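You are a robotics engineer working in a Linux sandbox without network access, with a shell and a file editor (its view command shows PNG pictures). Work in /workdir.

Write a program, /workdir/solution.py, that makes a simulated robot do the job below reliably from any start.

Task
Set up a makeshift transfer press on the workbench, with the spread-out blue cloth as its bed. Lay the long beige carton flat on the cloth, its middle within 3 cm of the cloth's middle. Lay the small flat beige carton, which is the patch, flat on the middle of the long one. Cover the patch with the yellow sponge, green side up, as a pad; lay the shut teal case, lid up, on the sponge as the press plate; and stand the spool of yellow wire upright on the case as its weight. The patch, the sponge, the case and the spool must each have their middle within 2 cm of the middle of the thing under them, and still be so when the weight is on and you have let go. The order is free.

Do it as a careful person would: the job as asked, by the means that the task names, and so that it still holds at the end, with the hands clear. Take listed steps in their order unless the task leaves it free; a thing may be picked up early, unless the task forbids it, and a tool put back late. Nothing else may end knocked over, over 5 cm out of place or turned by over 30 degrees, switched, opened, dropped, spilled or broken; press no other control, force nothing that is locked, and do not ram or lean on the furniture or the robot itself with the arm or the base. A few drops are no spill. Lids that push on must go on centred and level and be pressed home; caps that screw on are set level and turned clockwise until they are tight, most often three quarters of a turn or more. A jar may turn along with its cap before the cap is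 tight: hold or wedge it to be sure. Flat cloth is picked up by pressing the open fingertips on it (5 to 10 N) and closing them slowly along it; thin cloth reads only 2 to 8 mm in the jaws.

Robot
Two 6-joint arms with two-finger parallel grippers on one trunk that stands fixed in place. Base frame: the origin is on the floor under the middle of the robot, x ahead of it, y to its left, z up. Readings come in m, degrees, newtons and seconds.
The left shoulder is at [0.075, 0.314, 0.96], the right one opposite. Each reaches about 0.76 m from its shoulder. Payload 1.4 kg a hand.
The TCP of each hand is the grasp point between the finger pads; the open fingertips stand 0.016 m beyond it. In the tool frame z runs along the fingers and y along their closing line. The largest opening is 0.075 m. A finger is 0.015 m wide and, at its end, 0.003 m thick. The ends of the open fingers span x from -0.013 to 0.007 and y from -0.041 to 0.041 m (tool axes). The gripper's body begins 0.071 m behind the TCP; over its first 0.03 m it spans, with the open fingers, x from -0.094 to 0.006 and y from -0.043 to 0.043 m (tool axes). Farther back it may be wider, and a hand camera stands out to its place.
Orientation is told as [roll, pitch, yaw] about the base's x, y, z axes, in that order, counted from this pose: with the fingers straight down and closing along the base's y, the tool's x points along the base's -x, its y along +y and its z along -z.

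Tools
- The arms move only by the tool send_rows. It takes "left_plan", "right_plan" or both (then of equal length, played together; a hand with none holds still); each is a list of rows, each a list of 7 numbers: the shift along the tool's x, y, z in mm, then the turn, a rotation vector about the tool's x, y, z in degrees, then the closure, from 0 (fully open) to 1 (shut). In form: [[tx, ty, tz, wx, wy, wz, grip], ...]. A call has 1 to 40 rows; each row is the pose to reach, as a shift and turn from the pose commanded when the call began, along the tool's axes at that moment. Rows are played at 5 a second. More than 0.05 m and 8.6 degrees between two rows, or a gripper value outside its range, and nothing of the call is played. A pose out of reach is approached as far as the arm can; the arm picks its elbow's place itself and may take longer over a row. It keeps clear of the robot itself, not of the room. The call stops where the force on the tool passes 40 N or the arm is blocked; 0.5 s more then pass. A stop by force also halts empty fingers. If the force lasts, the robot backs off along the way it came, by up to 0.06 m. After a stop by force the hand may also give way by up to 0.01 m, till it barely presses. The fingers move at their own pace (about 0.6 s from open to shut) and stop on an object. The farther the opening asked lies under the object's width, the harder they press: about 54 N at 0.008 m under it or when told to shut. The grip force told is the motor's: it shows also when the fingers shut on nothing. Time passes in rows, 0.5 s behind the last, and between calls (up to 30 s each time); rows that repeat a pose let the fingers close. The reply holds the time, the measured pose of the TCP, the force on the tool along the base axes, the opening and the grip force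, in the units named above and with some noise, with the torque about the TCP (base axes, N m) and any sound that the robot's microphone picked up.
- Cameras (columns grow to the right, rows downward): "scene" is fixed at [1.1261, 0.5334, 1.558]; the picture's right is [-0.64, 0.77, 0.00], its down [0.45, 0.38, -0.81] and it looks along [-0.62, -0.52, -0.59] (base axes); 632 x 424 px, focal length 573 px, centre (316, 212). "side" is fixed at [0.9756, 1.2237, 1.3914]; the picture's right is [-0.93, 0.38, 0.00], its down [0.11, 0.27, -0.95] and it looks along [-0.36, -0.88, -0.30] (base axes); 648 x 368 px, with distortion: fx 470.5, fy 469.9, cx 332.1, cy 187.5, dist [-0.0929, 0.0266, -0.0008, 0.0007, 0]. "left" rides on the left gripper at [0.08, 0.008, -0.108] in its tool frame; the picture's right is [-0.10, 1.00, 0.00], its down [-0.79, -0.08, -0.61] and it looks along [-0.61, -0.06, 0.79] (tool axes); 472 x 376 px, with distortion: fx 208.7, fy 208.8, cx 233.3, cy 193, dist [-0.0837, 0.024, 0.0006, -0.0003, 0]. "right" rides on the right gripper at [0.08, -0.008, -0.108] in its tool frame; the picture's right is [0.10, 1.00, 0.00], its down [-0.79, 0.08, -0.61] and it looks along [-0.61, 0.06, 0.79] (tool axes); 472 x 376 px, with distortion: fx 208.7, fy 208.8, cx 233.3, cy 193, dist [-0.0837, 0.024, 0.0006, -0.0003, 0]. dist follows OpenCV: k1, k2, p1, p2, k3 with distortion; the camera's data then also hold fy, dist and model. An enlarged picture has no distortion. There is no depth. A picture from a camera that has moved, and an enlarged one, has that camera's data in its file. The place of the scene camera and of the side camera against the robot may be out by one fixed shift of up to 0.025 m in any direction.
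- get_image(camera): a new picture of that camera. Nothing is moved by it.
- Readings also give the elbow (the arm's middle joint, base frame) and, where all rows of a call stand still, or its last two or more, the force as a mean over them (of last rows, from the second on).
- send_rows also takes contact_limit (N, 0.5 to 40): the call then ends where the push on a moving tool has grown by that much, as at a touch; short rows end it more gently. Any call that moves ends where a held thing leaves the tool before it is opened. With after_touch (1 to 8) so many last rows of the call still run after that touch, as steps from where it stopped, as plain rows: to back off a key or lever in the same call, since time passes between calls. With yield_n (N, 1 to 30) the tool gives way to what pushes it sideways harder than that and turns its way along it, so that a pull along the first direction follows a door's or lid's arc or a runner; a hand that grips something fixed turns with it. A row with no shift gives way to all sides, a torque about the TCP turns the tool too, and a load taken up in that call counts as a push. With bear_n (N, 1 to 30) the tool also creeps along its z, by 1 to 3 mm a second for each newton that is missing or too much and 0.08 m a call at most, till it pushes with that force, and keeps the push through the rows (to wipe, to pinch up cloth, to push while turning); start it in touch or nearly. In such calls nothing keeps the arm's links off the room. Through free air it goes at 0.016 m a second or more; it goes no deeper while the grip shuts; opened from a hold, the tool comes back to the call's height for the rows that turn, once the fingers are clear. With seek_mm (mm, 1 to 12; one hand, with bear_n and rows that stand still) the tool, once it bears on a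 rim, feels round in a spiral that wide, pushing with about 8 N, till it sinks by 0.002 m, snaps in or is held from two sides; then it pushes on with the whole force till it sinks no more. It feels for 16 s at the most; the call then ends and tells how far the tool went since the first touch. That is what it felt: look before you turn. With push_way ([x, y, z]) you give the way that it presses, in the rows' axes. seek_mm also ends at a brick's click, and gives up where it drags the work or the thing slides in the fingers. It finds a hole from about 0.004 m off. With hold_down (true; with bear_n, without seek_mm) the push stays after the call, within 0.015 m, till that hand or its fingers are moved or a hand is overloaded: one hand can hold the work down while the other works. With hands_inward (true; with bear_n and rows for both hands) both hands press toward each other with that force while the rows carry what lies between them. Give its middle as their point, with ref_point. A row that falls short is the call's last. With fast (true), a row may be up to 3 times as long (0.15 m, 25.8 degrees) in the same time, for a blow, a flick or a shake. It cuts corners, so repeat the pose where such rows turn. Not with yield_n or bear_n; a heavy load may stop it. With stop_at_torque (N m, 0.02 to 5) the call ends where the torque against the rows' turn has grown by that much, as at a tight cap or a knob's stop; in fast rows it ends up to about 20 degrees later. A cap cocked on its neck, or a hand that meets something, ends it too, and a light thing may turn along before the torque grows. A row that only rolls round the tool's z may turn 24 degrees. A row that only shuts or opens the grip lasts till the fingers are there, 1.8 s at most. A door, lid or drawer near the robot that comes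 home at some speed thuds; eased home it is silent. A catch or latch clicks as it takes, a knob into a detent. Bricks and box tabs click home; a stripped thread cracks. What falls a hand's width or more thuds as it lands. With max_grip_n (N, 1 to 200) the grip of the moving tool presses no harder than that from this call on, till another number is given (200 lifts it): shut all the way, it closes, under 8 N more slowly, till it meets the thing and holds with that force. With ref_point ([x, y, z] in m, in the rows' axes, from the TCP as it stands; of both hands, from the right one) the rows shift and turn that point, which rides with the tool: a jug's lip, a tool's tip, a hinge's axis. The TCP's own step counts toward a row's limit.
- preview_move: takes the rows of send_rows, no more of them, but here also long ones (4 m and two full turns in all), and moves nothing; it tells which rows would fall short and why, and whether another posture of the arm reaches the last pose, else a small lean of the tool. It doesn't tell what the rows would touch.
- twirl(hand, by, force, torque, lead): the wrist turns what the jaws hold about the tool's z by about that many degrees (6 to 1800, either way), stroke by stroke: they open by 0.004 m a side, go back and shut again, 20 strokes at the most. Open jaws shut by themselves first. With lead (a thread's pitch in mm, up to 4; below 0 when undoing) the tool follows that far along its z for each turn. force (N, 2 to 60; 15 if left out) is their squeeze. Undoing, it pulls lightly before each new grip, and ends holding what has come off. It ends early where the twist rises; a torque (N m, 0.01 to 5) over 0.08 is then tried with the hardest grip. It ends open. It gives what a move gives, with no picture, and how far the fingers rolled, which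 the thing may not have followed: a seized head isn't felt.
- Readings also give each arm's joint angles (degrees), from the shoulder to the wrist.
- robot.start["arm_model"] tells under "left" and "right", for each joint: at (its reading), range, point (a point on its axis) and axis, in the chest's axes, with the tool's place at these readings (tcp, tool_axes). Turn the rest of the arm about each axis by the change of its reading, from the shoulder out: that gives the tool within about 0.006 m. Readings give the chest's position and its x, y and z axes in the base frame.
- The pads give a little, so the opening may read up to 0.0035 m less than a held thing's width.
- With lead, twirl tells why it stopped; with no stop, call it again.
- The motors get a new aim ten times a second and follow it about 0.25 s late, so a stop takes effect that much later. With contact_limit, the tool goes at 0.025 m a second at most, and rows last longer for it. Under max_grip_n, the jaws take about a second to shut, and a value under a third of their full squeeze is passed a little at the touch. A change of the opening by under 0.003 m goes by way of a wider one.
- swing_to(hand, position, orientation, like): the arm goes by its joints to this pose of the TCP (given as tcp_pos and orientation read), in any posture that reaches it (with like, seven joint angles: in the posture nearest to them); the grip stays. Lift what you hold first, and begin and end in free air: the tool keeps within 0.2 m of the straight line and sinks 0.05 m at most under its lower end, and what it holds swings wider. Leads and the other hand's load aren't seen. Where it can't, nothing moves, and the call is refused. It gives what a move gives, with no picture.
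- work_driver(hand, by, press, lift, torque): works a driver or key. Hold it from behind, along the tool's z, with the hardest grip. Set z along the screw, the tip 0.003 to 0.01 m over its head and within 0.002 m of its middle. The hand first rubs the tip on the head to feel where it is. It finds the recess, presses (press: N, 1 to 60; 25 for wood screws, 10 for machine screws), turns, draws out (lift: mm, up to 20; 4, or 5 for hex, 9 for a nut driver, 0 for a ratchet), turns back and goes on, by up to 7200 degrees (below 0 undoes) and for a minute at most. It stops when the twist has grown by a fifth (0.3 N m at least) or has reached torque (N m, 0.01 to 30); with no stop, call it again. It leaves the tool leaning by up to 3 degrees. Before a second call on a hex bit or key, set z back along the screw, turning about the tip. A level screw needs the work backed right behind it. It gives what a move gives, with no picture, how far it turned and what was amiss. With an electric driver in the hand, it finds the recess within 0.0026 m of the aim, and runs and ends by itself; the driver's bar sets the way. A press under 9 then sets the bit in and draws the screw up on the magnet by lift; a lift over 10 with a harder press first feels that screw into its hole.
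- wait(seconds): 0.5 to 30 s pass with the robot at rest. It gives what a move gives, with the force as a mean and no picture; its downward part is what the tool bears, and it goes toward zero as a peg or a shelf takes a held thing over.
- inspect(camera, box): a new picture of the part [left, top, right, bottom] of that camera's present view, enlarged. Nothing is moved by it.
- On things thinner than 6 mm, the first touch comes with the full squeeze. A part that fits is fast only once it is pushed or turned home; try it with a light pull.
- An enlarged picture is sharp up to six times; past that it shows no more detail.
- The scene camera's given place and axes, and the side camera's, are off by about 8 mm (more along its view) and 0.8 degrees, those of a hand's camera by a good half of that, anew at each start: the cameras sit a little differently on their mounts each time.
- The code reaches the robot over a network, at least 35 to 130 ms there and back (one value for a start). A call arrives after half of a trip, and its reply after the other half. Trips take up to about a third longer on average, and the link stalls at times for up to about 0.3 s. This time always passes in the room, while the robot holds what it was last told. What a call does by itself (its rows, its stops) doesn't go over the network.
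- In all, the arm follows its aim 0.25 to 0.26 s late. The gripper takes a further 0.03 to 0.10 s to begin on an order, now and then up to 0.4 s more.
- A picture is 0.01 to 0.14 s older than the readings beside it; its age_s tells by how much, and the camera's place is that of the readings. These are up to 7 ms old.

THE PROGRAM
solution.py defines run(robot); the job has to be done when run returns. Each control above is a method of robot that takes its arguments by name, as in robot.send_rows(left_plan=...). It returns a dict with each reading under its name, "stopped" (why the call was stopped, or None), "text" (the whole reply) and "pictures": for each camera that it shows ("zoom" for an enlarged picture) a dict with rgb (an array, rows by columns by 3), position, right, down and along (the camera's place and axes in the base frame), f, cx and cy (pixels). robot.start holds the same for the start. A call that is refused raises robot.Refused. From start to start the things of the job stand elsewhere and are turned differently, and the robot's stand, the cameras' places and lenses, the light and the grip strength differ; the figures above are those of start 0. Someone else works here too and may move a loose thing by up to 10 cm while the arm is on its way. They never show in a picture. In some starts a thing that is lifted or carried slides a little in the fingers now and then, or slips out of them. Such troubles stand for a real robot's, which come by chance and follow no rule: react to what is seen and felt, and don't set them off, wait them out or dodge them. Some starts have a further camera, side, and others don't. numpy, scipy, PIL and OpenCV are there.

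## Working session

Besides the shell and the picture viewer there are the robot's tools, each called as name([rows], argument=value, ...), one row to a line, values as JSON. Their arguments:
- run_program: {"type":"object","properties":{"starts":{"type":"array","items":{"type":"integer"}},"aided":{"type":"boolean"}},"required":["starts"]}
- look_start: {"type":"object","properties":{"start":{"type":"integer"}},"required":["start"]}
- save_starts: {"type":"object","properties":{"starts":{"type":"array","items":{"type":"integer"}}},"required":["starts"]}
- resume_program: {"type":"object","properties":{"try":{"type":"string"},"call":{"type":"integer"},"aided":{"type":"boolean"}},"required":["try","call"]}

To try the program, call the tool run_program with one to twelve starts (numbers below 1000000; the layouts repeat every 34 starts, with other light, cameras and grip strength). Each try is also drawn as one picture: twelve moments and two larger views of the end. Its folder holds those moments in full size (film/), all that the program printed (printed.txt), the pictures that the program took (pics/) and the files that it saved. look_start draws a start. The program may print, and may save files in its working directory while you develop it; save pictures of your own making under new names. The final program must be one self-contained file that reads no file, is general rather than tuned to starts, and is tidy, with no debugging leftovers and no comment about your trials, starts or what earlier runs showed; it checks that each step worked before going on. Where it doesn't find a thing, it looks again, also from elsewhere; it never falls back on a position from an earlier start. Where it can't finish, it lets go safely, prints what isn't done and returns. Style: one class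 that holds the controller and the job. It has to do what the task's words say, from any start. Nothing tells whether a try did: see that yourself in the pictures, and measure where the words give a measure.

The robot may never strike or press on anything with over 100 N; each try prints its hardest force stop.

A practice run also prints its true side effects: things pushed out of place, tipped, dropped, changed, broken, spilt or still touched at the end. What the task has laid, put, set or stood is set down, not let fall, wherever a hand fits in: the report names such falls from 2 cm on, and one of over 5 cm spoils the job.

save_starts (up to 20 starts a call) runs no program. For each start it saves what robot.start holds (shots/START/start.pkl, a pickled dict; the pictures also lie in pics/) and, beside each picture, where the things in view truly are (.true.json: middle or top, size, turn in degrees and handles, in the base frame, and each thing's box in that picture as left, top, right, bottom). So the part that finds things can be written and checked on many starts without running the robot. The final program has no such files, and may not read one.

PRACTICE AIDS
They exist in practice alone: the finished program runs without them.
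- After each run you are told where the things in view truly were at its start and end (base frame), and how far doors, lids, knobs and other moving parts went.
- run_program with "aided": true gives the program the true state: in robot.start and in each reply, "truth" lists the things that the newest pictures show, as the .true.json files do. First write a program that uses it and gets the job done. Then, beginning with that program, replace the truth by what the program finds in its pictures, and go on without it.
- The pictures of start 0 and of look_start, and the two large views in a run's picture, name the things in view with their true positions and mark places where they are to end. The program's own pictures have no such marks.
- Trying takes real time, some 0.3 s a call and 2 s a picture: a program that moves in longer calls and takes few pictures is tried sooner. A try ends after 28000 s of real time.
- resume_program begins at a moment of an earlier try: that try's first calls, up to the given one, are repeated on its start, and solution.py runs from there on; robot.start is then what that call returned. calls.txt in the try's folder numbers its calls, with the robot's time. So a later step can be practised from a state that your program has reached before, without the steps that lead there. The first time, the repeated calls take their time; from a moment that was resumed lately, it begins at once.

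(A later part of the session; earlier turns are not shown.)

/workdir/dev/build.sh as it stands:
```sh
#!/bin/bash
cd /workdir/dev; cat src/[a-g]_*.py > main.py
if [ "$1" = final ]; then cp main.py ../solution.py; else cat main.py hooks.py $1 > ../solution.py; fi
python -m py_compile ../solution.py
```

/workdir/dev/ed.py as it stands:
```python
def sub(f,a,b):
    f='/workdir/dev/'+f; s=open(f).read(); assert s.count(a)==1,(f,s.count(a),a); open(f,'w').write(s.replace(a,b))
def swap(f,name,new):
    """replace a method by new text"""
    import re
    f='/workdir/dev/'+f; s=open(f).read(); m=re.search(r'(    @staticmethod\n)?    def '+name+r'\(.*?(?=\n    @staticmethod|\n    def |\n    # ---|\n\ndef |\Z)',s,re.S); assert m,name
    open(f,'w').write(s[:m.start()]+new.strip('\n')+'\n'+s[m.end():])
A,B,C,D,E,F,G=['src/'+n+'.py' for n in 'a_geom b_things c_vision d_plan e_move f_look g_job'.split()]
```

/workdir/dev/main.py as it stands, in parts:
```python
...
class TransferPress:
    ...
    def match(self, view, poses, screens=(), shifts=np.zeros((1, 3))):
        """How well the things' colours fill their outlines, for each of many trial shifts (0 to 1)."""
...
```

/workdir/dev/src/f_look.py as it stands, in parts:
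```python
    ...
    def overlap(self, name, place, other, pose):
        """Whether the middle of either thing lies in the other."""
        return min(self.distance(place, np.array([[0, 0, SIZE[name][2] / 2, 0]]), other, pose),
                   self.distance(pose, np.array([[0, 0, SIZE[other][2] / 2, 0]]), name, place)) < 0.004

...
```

```bash
cd /workdir/dev; sed -n 136p src/f_look.py; cat > tm.py <<'E'
# large misses of moves
import glob,re,sys,numpy as np
for f in sorted(sum((glob.glob('/workdir/runs/'+a+'*/verbose.txt') for a in sys.argv[1:]),[])):
    if '030_start49' in f: continue
    last=''
    for l in open(f):
        if '==' in l: last=re.sub(r" clock.*",'',l.split('==')[1].strip())
        m=re.match(r'\[(\d+)\] (travel|glide) (\w+) \[(.*?)\] y\S+ t(\S+) miss \[(.*?)\].*slack (\S+) F \[(.*?)\]',l)
        if m:
            miss=np.array(m[6].split(),float)
            if np.linalg.norm(miss)>13.5: print(f.split('/')[-2],m[1],m[2],m[3][0],last,np.array(m[4].split(),float).round(),'t',m[5],'miss',miss.round(),'slack',m[7],'F',m[8])
E
python tm.py 030 032 033 | sed 's/  */ /g' | cut -c1-170
```

```text
            if score > 0.12 and len(judged) < 3 and not any(self.overlap(name, place, name, pose) for _, pose in judged):
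030_start44 72 travel l put ['left', True] [532. -40. 961.] t 49.0 miss [ -3. 2. -19.] slack 66 F 5.2, -3.8, 0.0
030_start54 61 travel l put ['left', True] [522. -45. 958.] t 46.6 miss [ -2. -0. -16.] slack 58 F 7.9, -6.4, 1.4
030_start60 6 travel r [ 267. -488. 1080.] t 28.0 miss [-19. 30. -12.] slack 32 F -5.6, 8.0, -7.6
030_start60 47 travel r pick ['patch'] [ 365. -198. 1000.] t 24.0 miss [14. -7. 5.] slack 57 F 3.2, 1.4, 3.9
030_start60 83 travel r put ['right', True] [ 267. -488. 1080.] t 28.0 miss [ 9. 14. -1.] slack 33 F -0.4, 7.7, -5.2
030_start60 108 travel r put ['right', True] [ 267. -488. 1080.] t 28.0 miss [ 9. 13. 2.] slack 35 F 7.0, 3.8, 3.9
030_start60 111 travel r pick ['case'] [ 408. 55. 1001.] t 32.0 miss [ 13. -11. 3.] slack 5 F 2.8, 2.1, 1.4
030_start60 133 travel r put ['right', True] [ 267. -488. 1080.] t 28.0 miss [10. 13. 3.] slack 34 F 5.5, 6.6, 1.5
030_start60 136 travel r pick ['spool'] [ 644. -366. 1008.] t 49.0 miss [ -1. -18. 2.] slack 25 F -0.6, 0.4, 0.0
030_start60 160 travel r put ['right', True] [ 267. -488. 1080.] t 28.0 miss [10. 11. 5.] slack 32 F 6.8, 4.3, 3.4
030_start62 25 glide l pick ['long carton'] [631. 154. 946.] t 42.0 miss [ -2. -1. -17.] slack 10 F -7.0, 2.3, -1.9
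030_start62 31 travel l put ['left', True] [466. -35. 961.] t 37.9 miss [ -3. 1. -17.] slack 64 F 8.1, -5.9, 1.1
030_start88 171 travel r put ['right', True] [ 559. -152. 1052.] t 58.3 miss [ -4. -15. -11.] slack 101 F 5.6, 0.0, 0.2
032_start19 23 glide l pick ['long carton'] [647. 148. 946.] t 46.0 miss [ 4. -1. 14.] slack 26 F 2.3, 0.4, 1.2
032_start24 40 glide l put ['left', True] [416. -33. 981.] t 47.7 miss [ -8. 8. -22.] slack 107 F 0.0, -0.9, -2.2
032_start33 31 glide l pick ['long carton'] [678. 152. 952.] t 48.6 miss [ 2. -1. 23.] slack 2 F -3.4, 0.5, -2.1
032_start33 32 travel l put ['left', True] [441. -28. 960.] t 48.8 miss [ -7. 6. -10.] slack 118 F 4.6, -3.3, -0.9
033_start206 6 travel r [ 266. -489. 1080.] t 28.0 miss [-31. 38. -17.] slack 32 F -7.2, 11.2, -8.6
033_start206 40 travel r put ['left', False] [ 266. -489. 1080.] t 28.0 miss [-29. 36. -12.] slack 32 F -4.2, 11.9, -6.9
033_start206 63 travel r put ['left', True] [ 266. -489. 1080.] t 28.0 miss [-27. 36. -12.] slack 32 F -2.0, 8.2, 0.0
033_start206 97 travel r put ['left', True] [ 266. -489. 1080.] t 28.0 miss [-28. 36. -11.] slack 32 F -7.7, 13.5, -6.8
033_start206 102 travel r pick ['patch'] [ 386. -198. 1000.] t 24.0 miss [14. -6. 4.] slack 63 F -2.7, -1.0, -1.4
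033_start206 130 travel r put ['right', True] [ 266. -489. 1080.] t 28.0 miss [11. 25. -2.] slack 33 F 6.6, 8.4, 1.1
033_start206 147 travel r pick ['sponge'] [ 368. -466. 1005.] t 32.0 miss [ -2. -15. -3.] slack 67 F -5.5, 4.5, -2.5
033_start206 174 travel r put ['right', True] [ 266. -489. 1080.] t 28.0 miss [14. 25. -0.] slack 32 F 4.5, 9.4, -2.1
033_start206 203 travel r pick ['spool'] [ 689. -326. 1007.] t 52.0 miss [ 3. -23. 3.] slack 16 F -13.2, -0.5, -3.8
033_start206 227 travel r put ['right', True] [ 266. -489. 1080.] t 28.0 miss [17. 22. 7.] slack 35 F 6.9, 10.5, -0.6
033_start212 38 glide l put ['left', True] [473. -57. 920.] t 43.0 miss [ 8. -3. 12.] slack 79 F 5.1, -3.2, 3.4
033_start212 40 glide l put ['left', True] [464. -45. 991.] t 45.1 miss [ -9. 6. -19.] slack 72 F 0.2, 0.5, -1.6
```

```bash
cd /workdir/dev; python - <<'E'
from ed import *
sub(F,'''            if score > 0.12 and len(judged) < 3 and not any(self.overlap(name, place, name, pose) for _, pose in judged):
''','''            known = any(self.overlap(name, place, name, pose) for _, pose in judged)
            if score > 0.12 and len(judged) < 3 and not known:
''')
E
./build.sh
```

```text
(no output)
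```

run_program(starts=[240,213,230,235,214,219,220,222,224,225,226,234], aided=true)

```text
start 240: the program ran to its end; ended at 322 s after 188 calls; force stops 0; side effects: none; picture: runs/036_start240/film.png
truly, at the start (base frame, m): test leads carton middle [0.685, 0.03, 0.908], turned 90.0 degrees; microfibre cloth middle [0.474, -0.169, 0.903], its own corners [[0.654, -0.324, 0.903], [0.627, -0.001, 0.904], [0.305, -0.021, 0.903], [0.331, -0.343, 0.905]], 100% lying open; bits carton middle [0.559, 0.043, 0.906], turned 20.0 degrees; sponge middle [0.405, -0.496, 0.916]; teal bit case middle [0.463, 0.055, 0.908], turned 90.0 degrees; small yellow wire spool middle [0.717, -0.323, 0.92], turned 107.0 degrees; bit case lid middle [0.463, 0.055, 0.921], turned 90.0 degrees
truly, at the end (base frame, m): test leads carton middle [0.475, -0.168, 0.913], turned 42.0 degrees; microfibre cloth middle [0.474, -0.169, 0.903], its own corners [[0.654, -0.324, 0.903], [0.627, -0.001, 0.904], [0.305, -0.021, 0.903], [0.331, -0.343, 0.905]], 100% lying open; bits carton middle [0.473, -0.168, 0.927], turned 42.0 degrees; sponge middle [0.476, -0.169, 0.948]; teal bit case middle [0.477, -0.172, 0.972], turned 106.0 degrees; small yellow wire spool middle [0.475, -0.169, 1.01], turned 121.0 degrees; bit case lid middle [0.477, -0.172, 0.985], turned 106.0 degrees
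truly, parts that move: right steel bench drawer slides from 0 (shut) to 415 (open) mm: 0 at the start, 0 to 0 on the way, 0 at the end
Looking again: the right arm was stopped
Looking again: the patch is not where it was
The press is set up.

start 213: the program ran to its end; ended at 415 s after 238 calls; force stops 0; side effects: none; picture: runs/036_start213/film.png
truly, at the start (base frame, m): test leads carton middle [0.758, -0.146, 0.908], turned 90.0 degrees; microfibre cloth middle [0.474, -0.369, 0.903], its own corners [[0.654, -0.524, 0.903], [0.627, -0.201, 0.904], [0.305, -0.221, 0.903], [0.331, -0.543, 0.905]], 100% lying open; bits carton middle [0.543, -0.17, 0.906], turned -28.0 degrees; sponge middle [0.503, -0.675, 0.916]; teal bit case middle [0.447, -0.145, 0.908], turned 90.0 degrees; small yellow wire spool middle [0.662, -0.707, 0.92], turned 59.0 degrees; bit case lid middle [0.447, -0.145, 0.921], turned 90.0 degrees
truly, at the end (base frame, m): test leads carton middle [0.479, -0.373, 0.913], turned 84.0 degrees; microfibre cloth middle [0.474, -0.369, 0.903], its own corners [[0.654, -0.524, 0.903], [0.627, -0.201, 0.905], [0.305, -0.221, 0.903], [0.331, -0.543, 0.905]], 100% lying open; bits carton middle [0.48, -0.374, 0.927], turned -95.0 degrees; sponge middle [0.483, -0.375, 0.948]; teal bit case middle [0.48, -0.376, 0.972], turned 85.0 degrees; small yellow wire spool middle [0.479, -0.376, 1.01], turned 74.0 degrees; bit case lid middle [0.48, -0.376, 0.985], turned 85.0 degrees
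truly, parts that move: right steel bench drawer slides from 0 (shut) to 415 (open) mm: 0 at the start, 0 to 0 on the way, 0 at the end
Looking again: the right arm was stopped
Looking again: the right arm was stopped
Looking again: the right arm was stopped
The press is set up.

start 230: the program ran to its end; ended at 381 s after 222 calls; force stops 0; side effects: none; picture: runs/036_start230/film.png
truly, at the start (base frame, m): test leads carton middle [0.743, 0.038, 0.908], turned 90.0 degrees; microfibre cloth middle [0.474, -0.169, 0.903], its own corners [[0.654, -0.324, 0.903], [0.627, -0.001, 0.904], [0.305, -0.021, 0.903], [0.331, -0.343, 0.905]], 100% lying open; bits carton middle [0.629, 0.037, 0.906], turned 179.0 degrees; sponge middle [0.358, -0.431, 0.916]; teal bit case middle [0.45, 0.055, 0.908], turned 90.0 degrees; small yellow wire spool middle [0.691, -0.368, 0.92], turned -149.0 degrees; bit case lid middle [0.45, 0.055, 0.921], turned 90.0 degrees
truly, at the end (base frame, m): test leads carton middle [0.476, -0.168, 0.913], turned 42.0 degrees; microfibre cloth middle [0.474, -0.169, 0.903], its own corners [[0.654, -0.324, 0.903], [0.627, -0.001, 0.904], [0.305, -0.021, 0.903], [0.331, -0.343, 0.905]], 100% lying open; bits carton middle [0.477, -0.168, 0.927], turned 107.0 degrees; sponge middle [0.48, -0.166, 0.948]; teal bit case middle [0.48, -0.169, 0.972], turned 106.0 degrees; small yellow wire spool middle [0.481, -0.164, 1.01], turned -128.0 degrees; bit case lid middle [0.48, -0.169, 0.985], turned 106.0 degrees
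truly, parts that move: right steel bench drawer slides from 0 (shut) to 415 (open) mm: 0 at the start, 0 to 0 on the way, 0 at the end
Looking again: the fingers did not get a good hold of the long carton
The press is set up.

start 235: the program ran to its end; ended at 247 s after 158 calls; force stops 0; side effects: none; picture: runs/036_start235/film.png
truly, at the start (base frame, m): test leads carton middle [0.735, 0.156, 0.908], turned 90.0 degrees; microfibre cloth middle [0.474, -0.069, 0.903], its own corners [[0.654, -0.224, 0.903], [0.627, 0.099, 0.904], [0.305, 0.079, 0.903], [0.331, -0.243, 0.905]], 100% lying open; bits carton middle [0.5, 0.131, 0.906], turned -86.0 degrees; sponge middle [0.504, -0.364, 0.916]; teal bit case middle [0.416, 0.155, 0.908], turned 90.0 degrees; small yellow wire spool middle [0.725, -0.258, 0.92], turned -58.0 degrees; bit case lid middle [0.416, 0.155, 0.921], turned 90.0 degrees
truly, at the end (base frame, m): test leads carton middle [0.476, -0.067, 0.913], turned 52.0 degrees; microfibre cloth middle [0.474, -0.069, 0.903], its own corners [[0.654, -0.224, 0.903], [0.627, 0.099, 0.904], [0.305, 0.079, 0.903], [0.331, -0.243, 0.905]], 100% lying open; bits carton middle [0.475, -0.068, 0.927], turned -131.0 degrees; sponge middle [0.477, -0.068, 0.948]; teal bit case middle [0.473, -0.07, 0.972], turned 49.0 degrees; small yellow wire spool middle [0.477, -0.068, 1.01], turned -35.0 degrees; bit case lid middle [0.473, -0.07, 0.985], turned 49.0 degrees
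truly, parts that move: right steel bench drawer slides from 0 (shut) to 415 (open) mm: 0 at the start, 0 to 0 on the way, 0 at the end
The press is set up.

start 214: the program ran to its end; ended at 459 s after 279 calls; force stops 0; side effects: none; picture: runs/036_start214/film.png
truly, at the start (base frame, m): test leads carton middle [0.825, 0.184, 0.908], turned 90.0 degrees; microfibre cloth middle [0.574, -0.069, 0.903], its own corners [[0.754, -0.224, 0.903], [0.727, 0.099, 0.904], [0.405, 0.079, 0.903], [0.431, -0.243, 0.905]], 100% lying open; bits carton middle [0.683, 0.195, 0.906], turned 78.0 degrees; sponge middle [0.515, -0.321, 0.916]; teal bit case middle [0.576, 0.155, 0.908], turned 90.0 degrees; small yellow wire spool middle [0.82, -0.225, 0.92], turned -174.0 degrees; bit case lid middle [0.576, 0.155, 0.921], turned 90.0 degrees
truly, at the end (base frame, m): test leads carton middle [0.575, -0.071, 0.913], turned 54.0 degrees; microfibre cloth middle [0.574, -0.069, 0.903], its own corners [[0.753, -0.224, 0.903], [0.727, 0.099, 0.904], [0.405, 0.079, 0.903], [0.431, -0.243, 0.905]], 100% lying open; bits carton middle [0.574, -0.07, 0.927], turned 27.0 degrees; sponge middle [0.575, -0.066, 0.948]; teal bit case middle [0.578, -0.069, 0.972], turned 54.0 degrees; small yellow wire spool middle [0.577, -0.066, 1.01], turned -130.0 degrees; bit case lid middle [0.578, -0.069, 0.985], turned 54.0 degrees
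truly, parts that move: right steel bench drawer slides from 0 (shut) to 415 (open) mm: 0 at the start, 0 to 0 on the way, 0 at the end
Looking again: the spool slipped out of the fingers
The press is set up.

start 219: the program ran to its end; ended at 314 s after 185 calls; force stops 0; side effects: none; picture: runs/036_start219/film.png
truly, at the start (base frame, m): test leads carton middle [0.806, 0.189, 0.908], turned 90.0 degrees; microfibre cloth middle [0.524, -0.069, 0.903], its own corners [[0.704, -0.224, 0.903], [0.677, 0.099, 0.904], [0.355, 0.079, 0.903], [0.381, -0.243, 0.905]], 100% lying open; bits carton middle [0.57, 0.187, 0.906], turned -77.0 degrees; sponge middle [0.445, -0.384, 0.916]; teal bit case middle [0.497, 0.155, 0.908], turned 90.0 degrees; small yellow wire spool middle [0.647, -0.394, 0.92], turned -23.0 degrees; bit case lid middle [0.497, 0.155, 0.921], turned 90.0 degrees
truly, at the end (base frame, m): test leads carton middle [0.53, -0.057, 0.913], turned 59.0 degrees; microfibre cloth middle [0.524, -0.069, 0.903], its own corners [[0.704, -0.224, 0.903], [0.677, 0.099, 0.904], [0.355, 0.079, 0.903], [0.381, -0.243, 0.905]], 100% lying open; bits carton middle [0.529, -0.058, 0.927], turned -124.0 degrees; sponge middle [0.53, -0.056, 0.948]; teal bit case middle [0.529, -0.06, 0.972], turned 56.0 degrees; small yellow wire spool middle [0.533, -0.057, 1.01], turned 55.0 degrees; bit case lid middle [0.529, -0.06, 0.985], turned 56.0 degrees
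truly, parts that move: right steel bench drawer slides from 0 (shut) to 415 (open) mm: 0 at the start, 0 to 0 on the way, 0 at the end
The press is set up.

start 220: the program ran to its end; ended at 355 s after 218 calls; force stops 0; side effects: none; picture: runs/036_start220/film.png
truly, at the start (base frame, m): test leads carton middle [0.646, 0.146, 0.908], turned 90.0 degrees; microfibre cloth middle [0.474, -0.069, 0.903], its own corners [[0.654, -0.224, 0.903], [0.627, 0.099, 0.904], [0.305, 0.079, 0.903], [0.331, -0.243, 0.905]], 100% lying open; bits carton middle [0.507, 0.185, 0.906], turned 156.0 degrees; sponge middle [0.495, -0.405, 0.916]; teal bit case middle [0.39, 0.155, 0.908], turned 90.0 degrees; small yellow wire spool middle [0.467, -0.283, 0.92], turned 125.0 degrees; bit case lid middle [0.39, 0.155, 0.921], turned 90.0 degrees; right steel bench drawer middle [0.721, 0.016, 0.778], slid to 0.0 (shut 0.0, open 0.415)
truly, at the end (base frame, m): test leads carton middle [0.479, -0.073, 0.913], turned 53.0 degrees; microfibre cloth middle [0.476, -0.07, 0.903], its own corners [[0.655, -0.225, 0.903], [0.628, 0.098, 0.904], [0.306, 0.078, 0.903], [0.333, -0.244, 0.905]], 100% lying open; bits carton middle [0.479, -0.073, 0.927], turned 142.0 degrees; sponge middle [0.476, -0.065, 0.948]; teal bit case middle [0.479, -0.072, 0.972], turned 52.0 degrees; small yellow wire spool middle [0.479, -0.068, 1.01], turned 158.0 degrees; bit case lid middle [0.479, -0.072, 0.985], turned 52.0 degrees
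truly, parts that move: right steel bench drawer slides from 0 (shut) to 415 (open) mm: 0 at the start, 0 to 0 on the way, 0 at the end
Looking again: the long carton is not where it was
The press is set up.

start 222: the program ran to its end; ended at 351 s after 204 calls; force stops 0; side effects: none; picture: runs/036_start222/film.png
truly, at the start (base frame, m): test leads carton middle [0.818, 0.137, 0.908], turned 90.0 degrees; microfibre cloth middle [0.524, -0.119, 0.903], its own corners [[0.704, -0.274, 0.903], [0.677, 0.049, 0.904], [0.355, 0.029, 0.903], [0.381, -0.293, 0.905]], 100% lying open; bits carton middle [0.596, 0.093, 0.906], turned -142.0 degrees; sponge middle [0.579, -0.439, 0.916]; teal bit case middle [0.485, 0.105, 0.908], turned 90.0 degrees; small yellow wire spool middle [0.711, -0.432, 0.92], turned 88.0 degrees; bit case lid middle [0.485, 0.105, 0.921], turned 90.0 degrees
truly, at the end (base frame, m): test leads carton middle [0.527, -0.123, 0.913], turned 49.0 degrees; microfibre cloth middle [0.525, -0.119, 0.903], its own corners [[0.704, -0.274, 0.903], [0.677, 0.049, 0.904], [0.355, 0.029, 0.903], [0.381, -0.293, 0.905]], 100% lying open; bits carton middle [0.527, -0.123, 0.927], turned -157.0 degrees; sponge middle [0.528, -0.122, 0.948]; teal bit case middle [0.529, -0.124, 0.972], turned 111.0 degrees; small yellow wire spool middle [0.528, -0.122, 1.01], turned 127.0 degrees; bit case lid middle [0.529, -0.124, 0.985], turned 111.0 degrees
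truly, parts that move: right steel bench drawer slides from 0 (shut) to 415 (open) mm: 0 at the start, 0 to 0 on the way, 0 at the end
The press is set up.

start 224: the program ran to its end; ended at 338 s after 211 calls; force stops 0; side effects: none; picture: runs/036_start224/film.png
truly, at the start (base frame, m): test leads carton middle [0.732, 0.137, 0.908], turned 90.0 degrees; microfibre cloth middle [0.574, -0.069, 0.903], its own corners [[0.754, -0.224, 0.903], [0.727, 0.099, 0.904], [0.405, 0.079, 0.903], [0.431, -0.243, 0.905]], 100% lying open; bits carton middle [0.725, 0.192, 0.906], turned -85.0 degrees; sponge middle [0.487, -0.31, 0.916]; teal bit case middle [0.522, 0.155, 0.908], turned 90.0 degrees; small yellow wire spool middle [0.735, -0.413, 0.92], turned 179.0 degrees; bit case lid middle [0.522, 0.155, 0.921], turned 90.0 degrees
truly, at the end (base frame, m): test leads carton middle [0.573, -0.062, 0.913], turned 55.0 degrees; microfibre cloth middle [0.574, -0.069, 0.903], its own corners [[0.754, -0.224, 0.903], [0.727, 0.099, 0.904], [0.405, 0.079, 0.903], [0.431, -0.243, 0.905]], 100% lying open; bits carton middle [0.573, -0.063, 0.927], turned -124.0 degrees; sponge middle [0.575, -0.06, 0.948]; teal bit case middle [0.575, -0.061, 0.972], turned 55.0 degrees; small yellow wire spool middle [0.574, -0.064, 1.01], turned -151.0 degrees; bit case lid middle [0.575, -0.061, 0.985], turned 55.0 degrees
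truly, parts that move: right steel bench drawer slides from 0 (shut) to 415 (open) mm: 0 at the start, 0 to 0 on the way, 0 at the end
Looking again: the patch is not where it was
The press is set up.

start 225: the program ran to its end; ended at 322 s after 197 calls; force stops 0; side effects: none; picture: runs/036_start225/film.png
truly, at the start (base frame, m): test leads carton middle [0.594, 0.397, 0.908], turned 135.0 degrees; microfibre cloth middle [0.526, 0.004, 0.903], its own corners [[0.762, 0.021, 0.903], [0.515, 0.231, 0.904], [0.301, -0.011, 0.903], [0.547, -0.22, 0.905]], 100% lying open; bits carton middle [0.421, 0.181, 0.906], turned 166.0 degrees; sponge middle [0.684, -0.276, 0.916]; teal bit case middle [0.337, 0.132, 0.908], turned 135.0 degrees; small yellow wire spool middle [0.789, -0.139, 0.92], turned -108.0 degrees; bit case lid middle [0.337, 0.132, 0.921], turned 135.0 degrees; right steel bench drawer middle [0.64, 0.238, 0.778], slid to 0.0 (shut 0.0, open 0.415)
truly, at the end (base frame, m): test leads carton middle [0.522, 0.003, 0.913], turned 55.0 degrees; microfibre cloth middle [0.526, 0.004, 0.903], its own corners [[0.762, 0.021, 0.903], [0.515, 0.231, 0.904], [0.301, -0.011, 0.903], [0.547, -0.22, 0.905]], 100% lying open; bits carton middle [0.52, 0.004, 0.927], turned 123.0 degrees; sponge middle [0.519, 0.007, 0.949]; teal bit case middle [0.52, 0.004, 0.972], turned 124.0 degrees; small yellow wire spool middle [0.518, 0.005, 1.01], turned -86.0 degrees; bit case lid middle [0.52, 0.004, 0.985], turned 124.0 degrees; right steel bench drawer middle [0.64, 0.238, 0.778], slid to 0.0 (shut 0.0, open 0.415)
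truly, parts that move: right steel bench drawer slides from 0 (shut) to 415 (open) mm: 0 at the start, 0 to 0 on the way, 0 at the end
The press is set up.

start 226: the program ran to its end; ended at 372 s after 218 calls; force stops 0; side effects: none; picture: runs/036_start226/film.png
truly, at the start (base frame, m): test leads carton middle [0.794, 0.043, 0.908], turned 90.0 degrees; microfibre cloth middle [0.524, -0.119, 0.903], its own corners [[0.704, -0.274, 0.903], [0.677, 0.049, 0.904], [0.355, 0.029, 0.903], [0.381, -0.293, 0.905]], 100% lying open; bits carton middle [0.622, 0.133, 0.906], turned -28.0 degrees; sponge middle [0.641, -0.458, 0.916]; teal bit case middle [0.526, 0.105, 0.908], turned 90.0 degrees; small yellow wire spool middle [0.715, -0.375, 0.92], turned 84.0 degrees; bit case lid middle [0.526, 0.105, 0.921], turned 90.0 degrees
truly, at the end (base frame, m): test leads carton middle [0.523, -0.119, 0.913], turned 74.0 degrees; microfibre cloth middle [0.524, -0.119, 0.903], its own corners [[0.704, -0.274, 0.903], [0.676, 0.049, 0.906], [0.356, 0.029, 0.903], [0.381, -0.293, 0.905]], 100% lying open; bits carton middle [0.521, -0.12, 0.927], turned -31.0 degrees; sponge middle [0.526, -0.122, 0.948]; teal bit case middle [0.523, -0.123, 0.972], turned 50.0 degrees; small yellow wire spool middle [0.523, -0.12, 1.01], turned 112.0 degrees; bit case lid middle [0.523, -0.123, 0.985], turned 50.0 degrees
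truly, parts that move: right steel bench drawer slides from 0 (shut) to 415 (open) mm: 0 at the start, 0 to 0 on the way, 0 at the end
The press is set up.

start 234: the program ran to its end; ended at 364 s after 236 calls; force stops 0; side effects: none; picture: runs/036_start234/film.png
truly, at the start (base frame, m): test leads carton middle [0.594, 0.376, 0.908], turned 135.0 degrees; microfibre cloth middle [0.526, -0.067, 0.903], its own corners [[0.762, -0.049, 0.903], [0.515, 0.16, 0.904], [0.301, -0.082, 0.903], [0.547, -0.291, 0.905]], 100% lying open; bits carton middle [0.421, 0.134, 0.906], turned 22.0 degrees; sponge middle [0.67, -0.231, 0.916]; teal bit case middle [0.366, 0.091, 0.908], turned 135.0 degrees; small yellow wire spool middle [0.832, -0.235, 0.92], turned -100.0 degrees; bit case lid middle [0.366, 0.091, 0.921], turned 135.0 degrees
truly, at the end (base frame, m): test leads carton middle [0.533, -0.069, 0.913], turned 50.0 degrees; microfibre cloth middle [0.526, -0.067, 0.903], its own corners [[0.762, -0.049, 0.903], [0.515, 0.16, 0.904], [0.301, -0.082, 0.903], [0.547, -0.291, 0.905]], 100% lying open; bits carton middle [0.534, -0.071, 0.927], turned 30.0 degrees; sponge middle [0.536, -0.07, 0.948]; teal bit case middle [0.531, -0.073, 0.972], turned 119.0 degrees; small yellow wire spool middle [0.536, -0.07, 1.01], turned -66.0 degrees; bit case lid middle [0.531, -0.073, 0.985], turned 119.0 degrees
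truly, parts that move: right steel bench drawer slides from 0 (shut) to 415 (open) mm: 0 at the start, 0 to 0 on the way, 0 at the end; parts scale tare button slides from 0 (shut) to 2 (open) mm: -0 at the start, -0 to -0 on the way, -0 at the end
Looking again: the long carton is not where it was
Looking again: the long carton slipped out of the fingers
The press is set up.
```

```bash
cd /workdir; ls; ls dev dev/src; wc -l dev/src/*.py; ls runs | tail -15
```

```text
__pycache__
dev
pics
runs
shots
solution.py
start0
dev:
a.txt
b.txt
base.py
build.sh
col.py
col2.py
e1.py
e2.py
e3.py
e4.py
e5.py
e6.py
ed.py
fr.py
hooks.py
j6.py
jumps.py
kp.py
lay.py
m0.png
m10.png
m20.png
m30.png
main.py
mont.py
occ.py
offs.py
pnp1.py
redo.py
show.py
sl.py
src
src_old1
src_old2
src_old3
summ.py
t1.py
t10.py
t11.py
t12.py
t13.py
t14.py
t2.py
t3.py
t4.py
t5.py
t6.py
t7.py
t8.py
t9.py
tc.py
th.py
tint.py
tm.py
top.py
tp.py
tv.py
v.png
v2.png
vb.sh
vis0.py
x1.py
x2.py
x3.py
x4.py
x5.py
x6.py
x7.py
x8.py
x9.py

dev/src:
a_geom.py
b_things.py
c_vision.py
d_plan.py
e_move.py
f_look.py
g_job.py
   92 dev/src/a_geom.py
  114 dev/src/b_things.py
  153 dev/src/c_vision.py
  201 dev/src/d_plan.py
  166 dev/src/e_move.py
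  369 dev/src/f_look.py
  235 dev/src/g_job.py
 1330 total
035_start206
035_start41
035_start50
036_start213
036_start214
036_start219
036_start220
036_start222
036_start224
036_start225
036_start226
036_start230
036_start234
036_start235
036_start240
```

```bash
cd /workdir; for r in runs/036_*; do echo "== $r"; grep -n '!!' $r/verbose.txt | cut -c1-260; done
```

```text
== runs/036_start213
125:[100]    !! send_rows stopped in row 5 (right hand): the arm was blocked; the commanded pose is now the measured one ['clock: 172.1', "right joints allow a turn about the tool's z of: [160.0, -80.0]", 'the right forearm leant on something, up to 12 N', 'st
142:[108]    !! send_rows stopped in row 5 (right hand): the arm was blocked; the commanded pose is now the measured one ['clock: 185.3', "right joints allow a turn about the tool's z of: [160.0, -80.0]", 'the right forearm leant on something, up to 10 N', 'st
165:[128]    !! send_rows stopped in row 10 (right hand): the arm was blocked; the commanded pose is now the measured one ['clock: 219.3', "right joints allow a turn about the tool's z of: [160.0, -80.0]", 'the right forearm leant on something, up to 13 N', 's
== runs/036_start214
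296:[247]    !! send_rows stopped in row 20 (right hand): the held thing left the tool; the commanded pose is now the measured one ['clock: 411.9', "right joints allow a turn about the tool's z of: [120.0, -110.0]", 'stopped in row 20 (right hand): the held th
== runs/036_start219
== runs/036_start220
== runs/036_start222
== runs/036_start224
== runs/036_start225
== runs/036_start226
== runs/036_start230
== runs/036_start234
48:[50]    !! send_rows stopped in row 18 (left hand): the held thing left the tool; the commanded pose is now the measured one ['clock: 73.1', "left joints allow a turn about the tool's z of: [150.0, -90.0]", 'stopped in row 18 (left hand): the held thing lef
== runs/036_start235
== runs/036_start240
2:[4]    !! send_rows stopped in row 8 (right hand): the arm was blocked; the commanded pose is now the measured one ['clock: 6.2', "right joints allow a turn about the tool's z of: [180.0, -70.0]", 'the right forearm leant on something, up to 10 N', 'stops so
```

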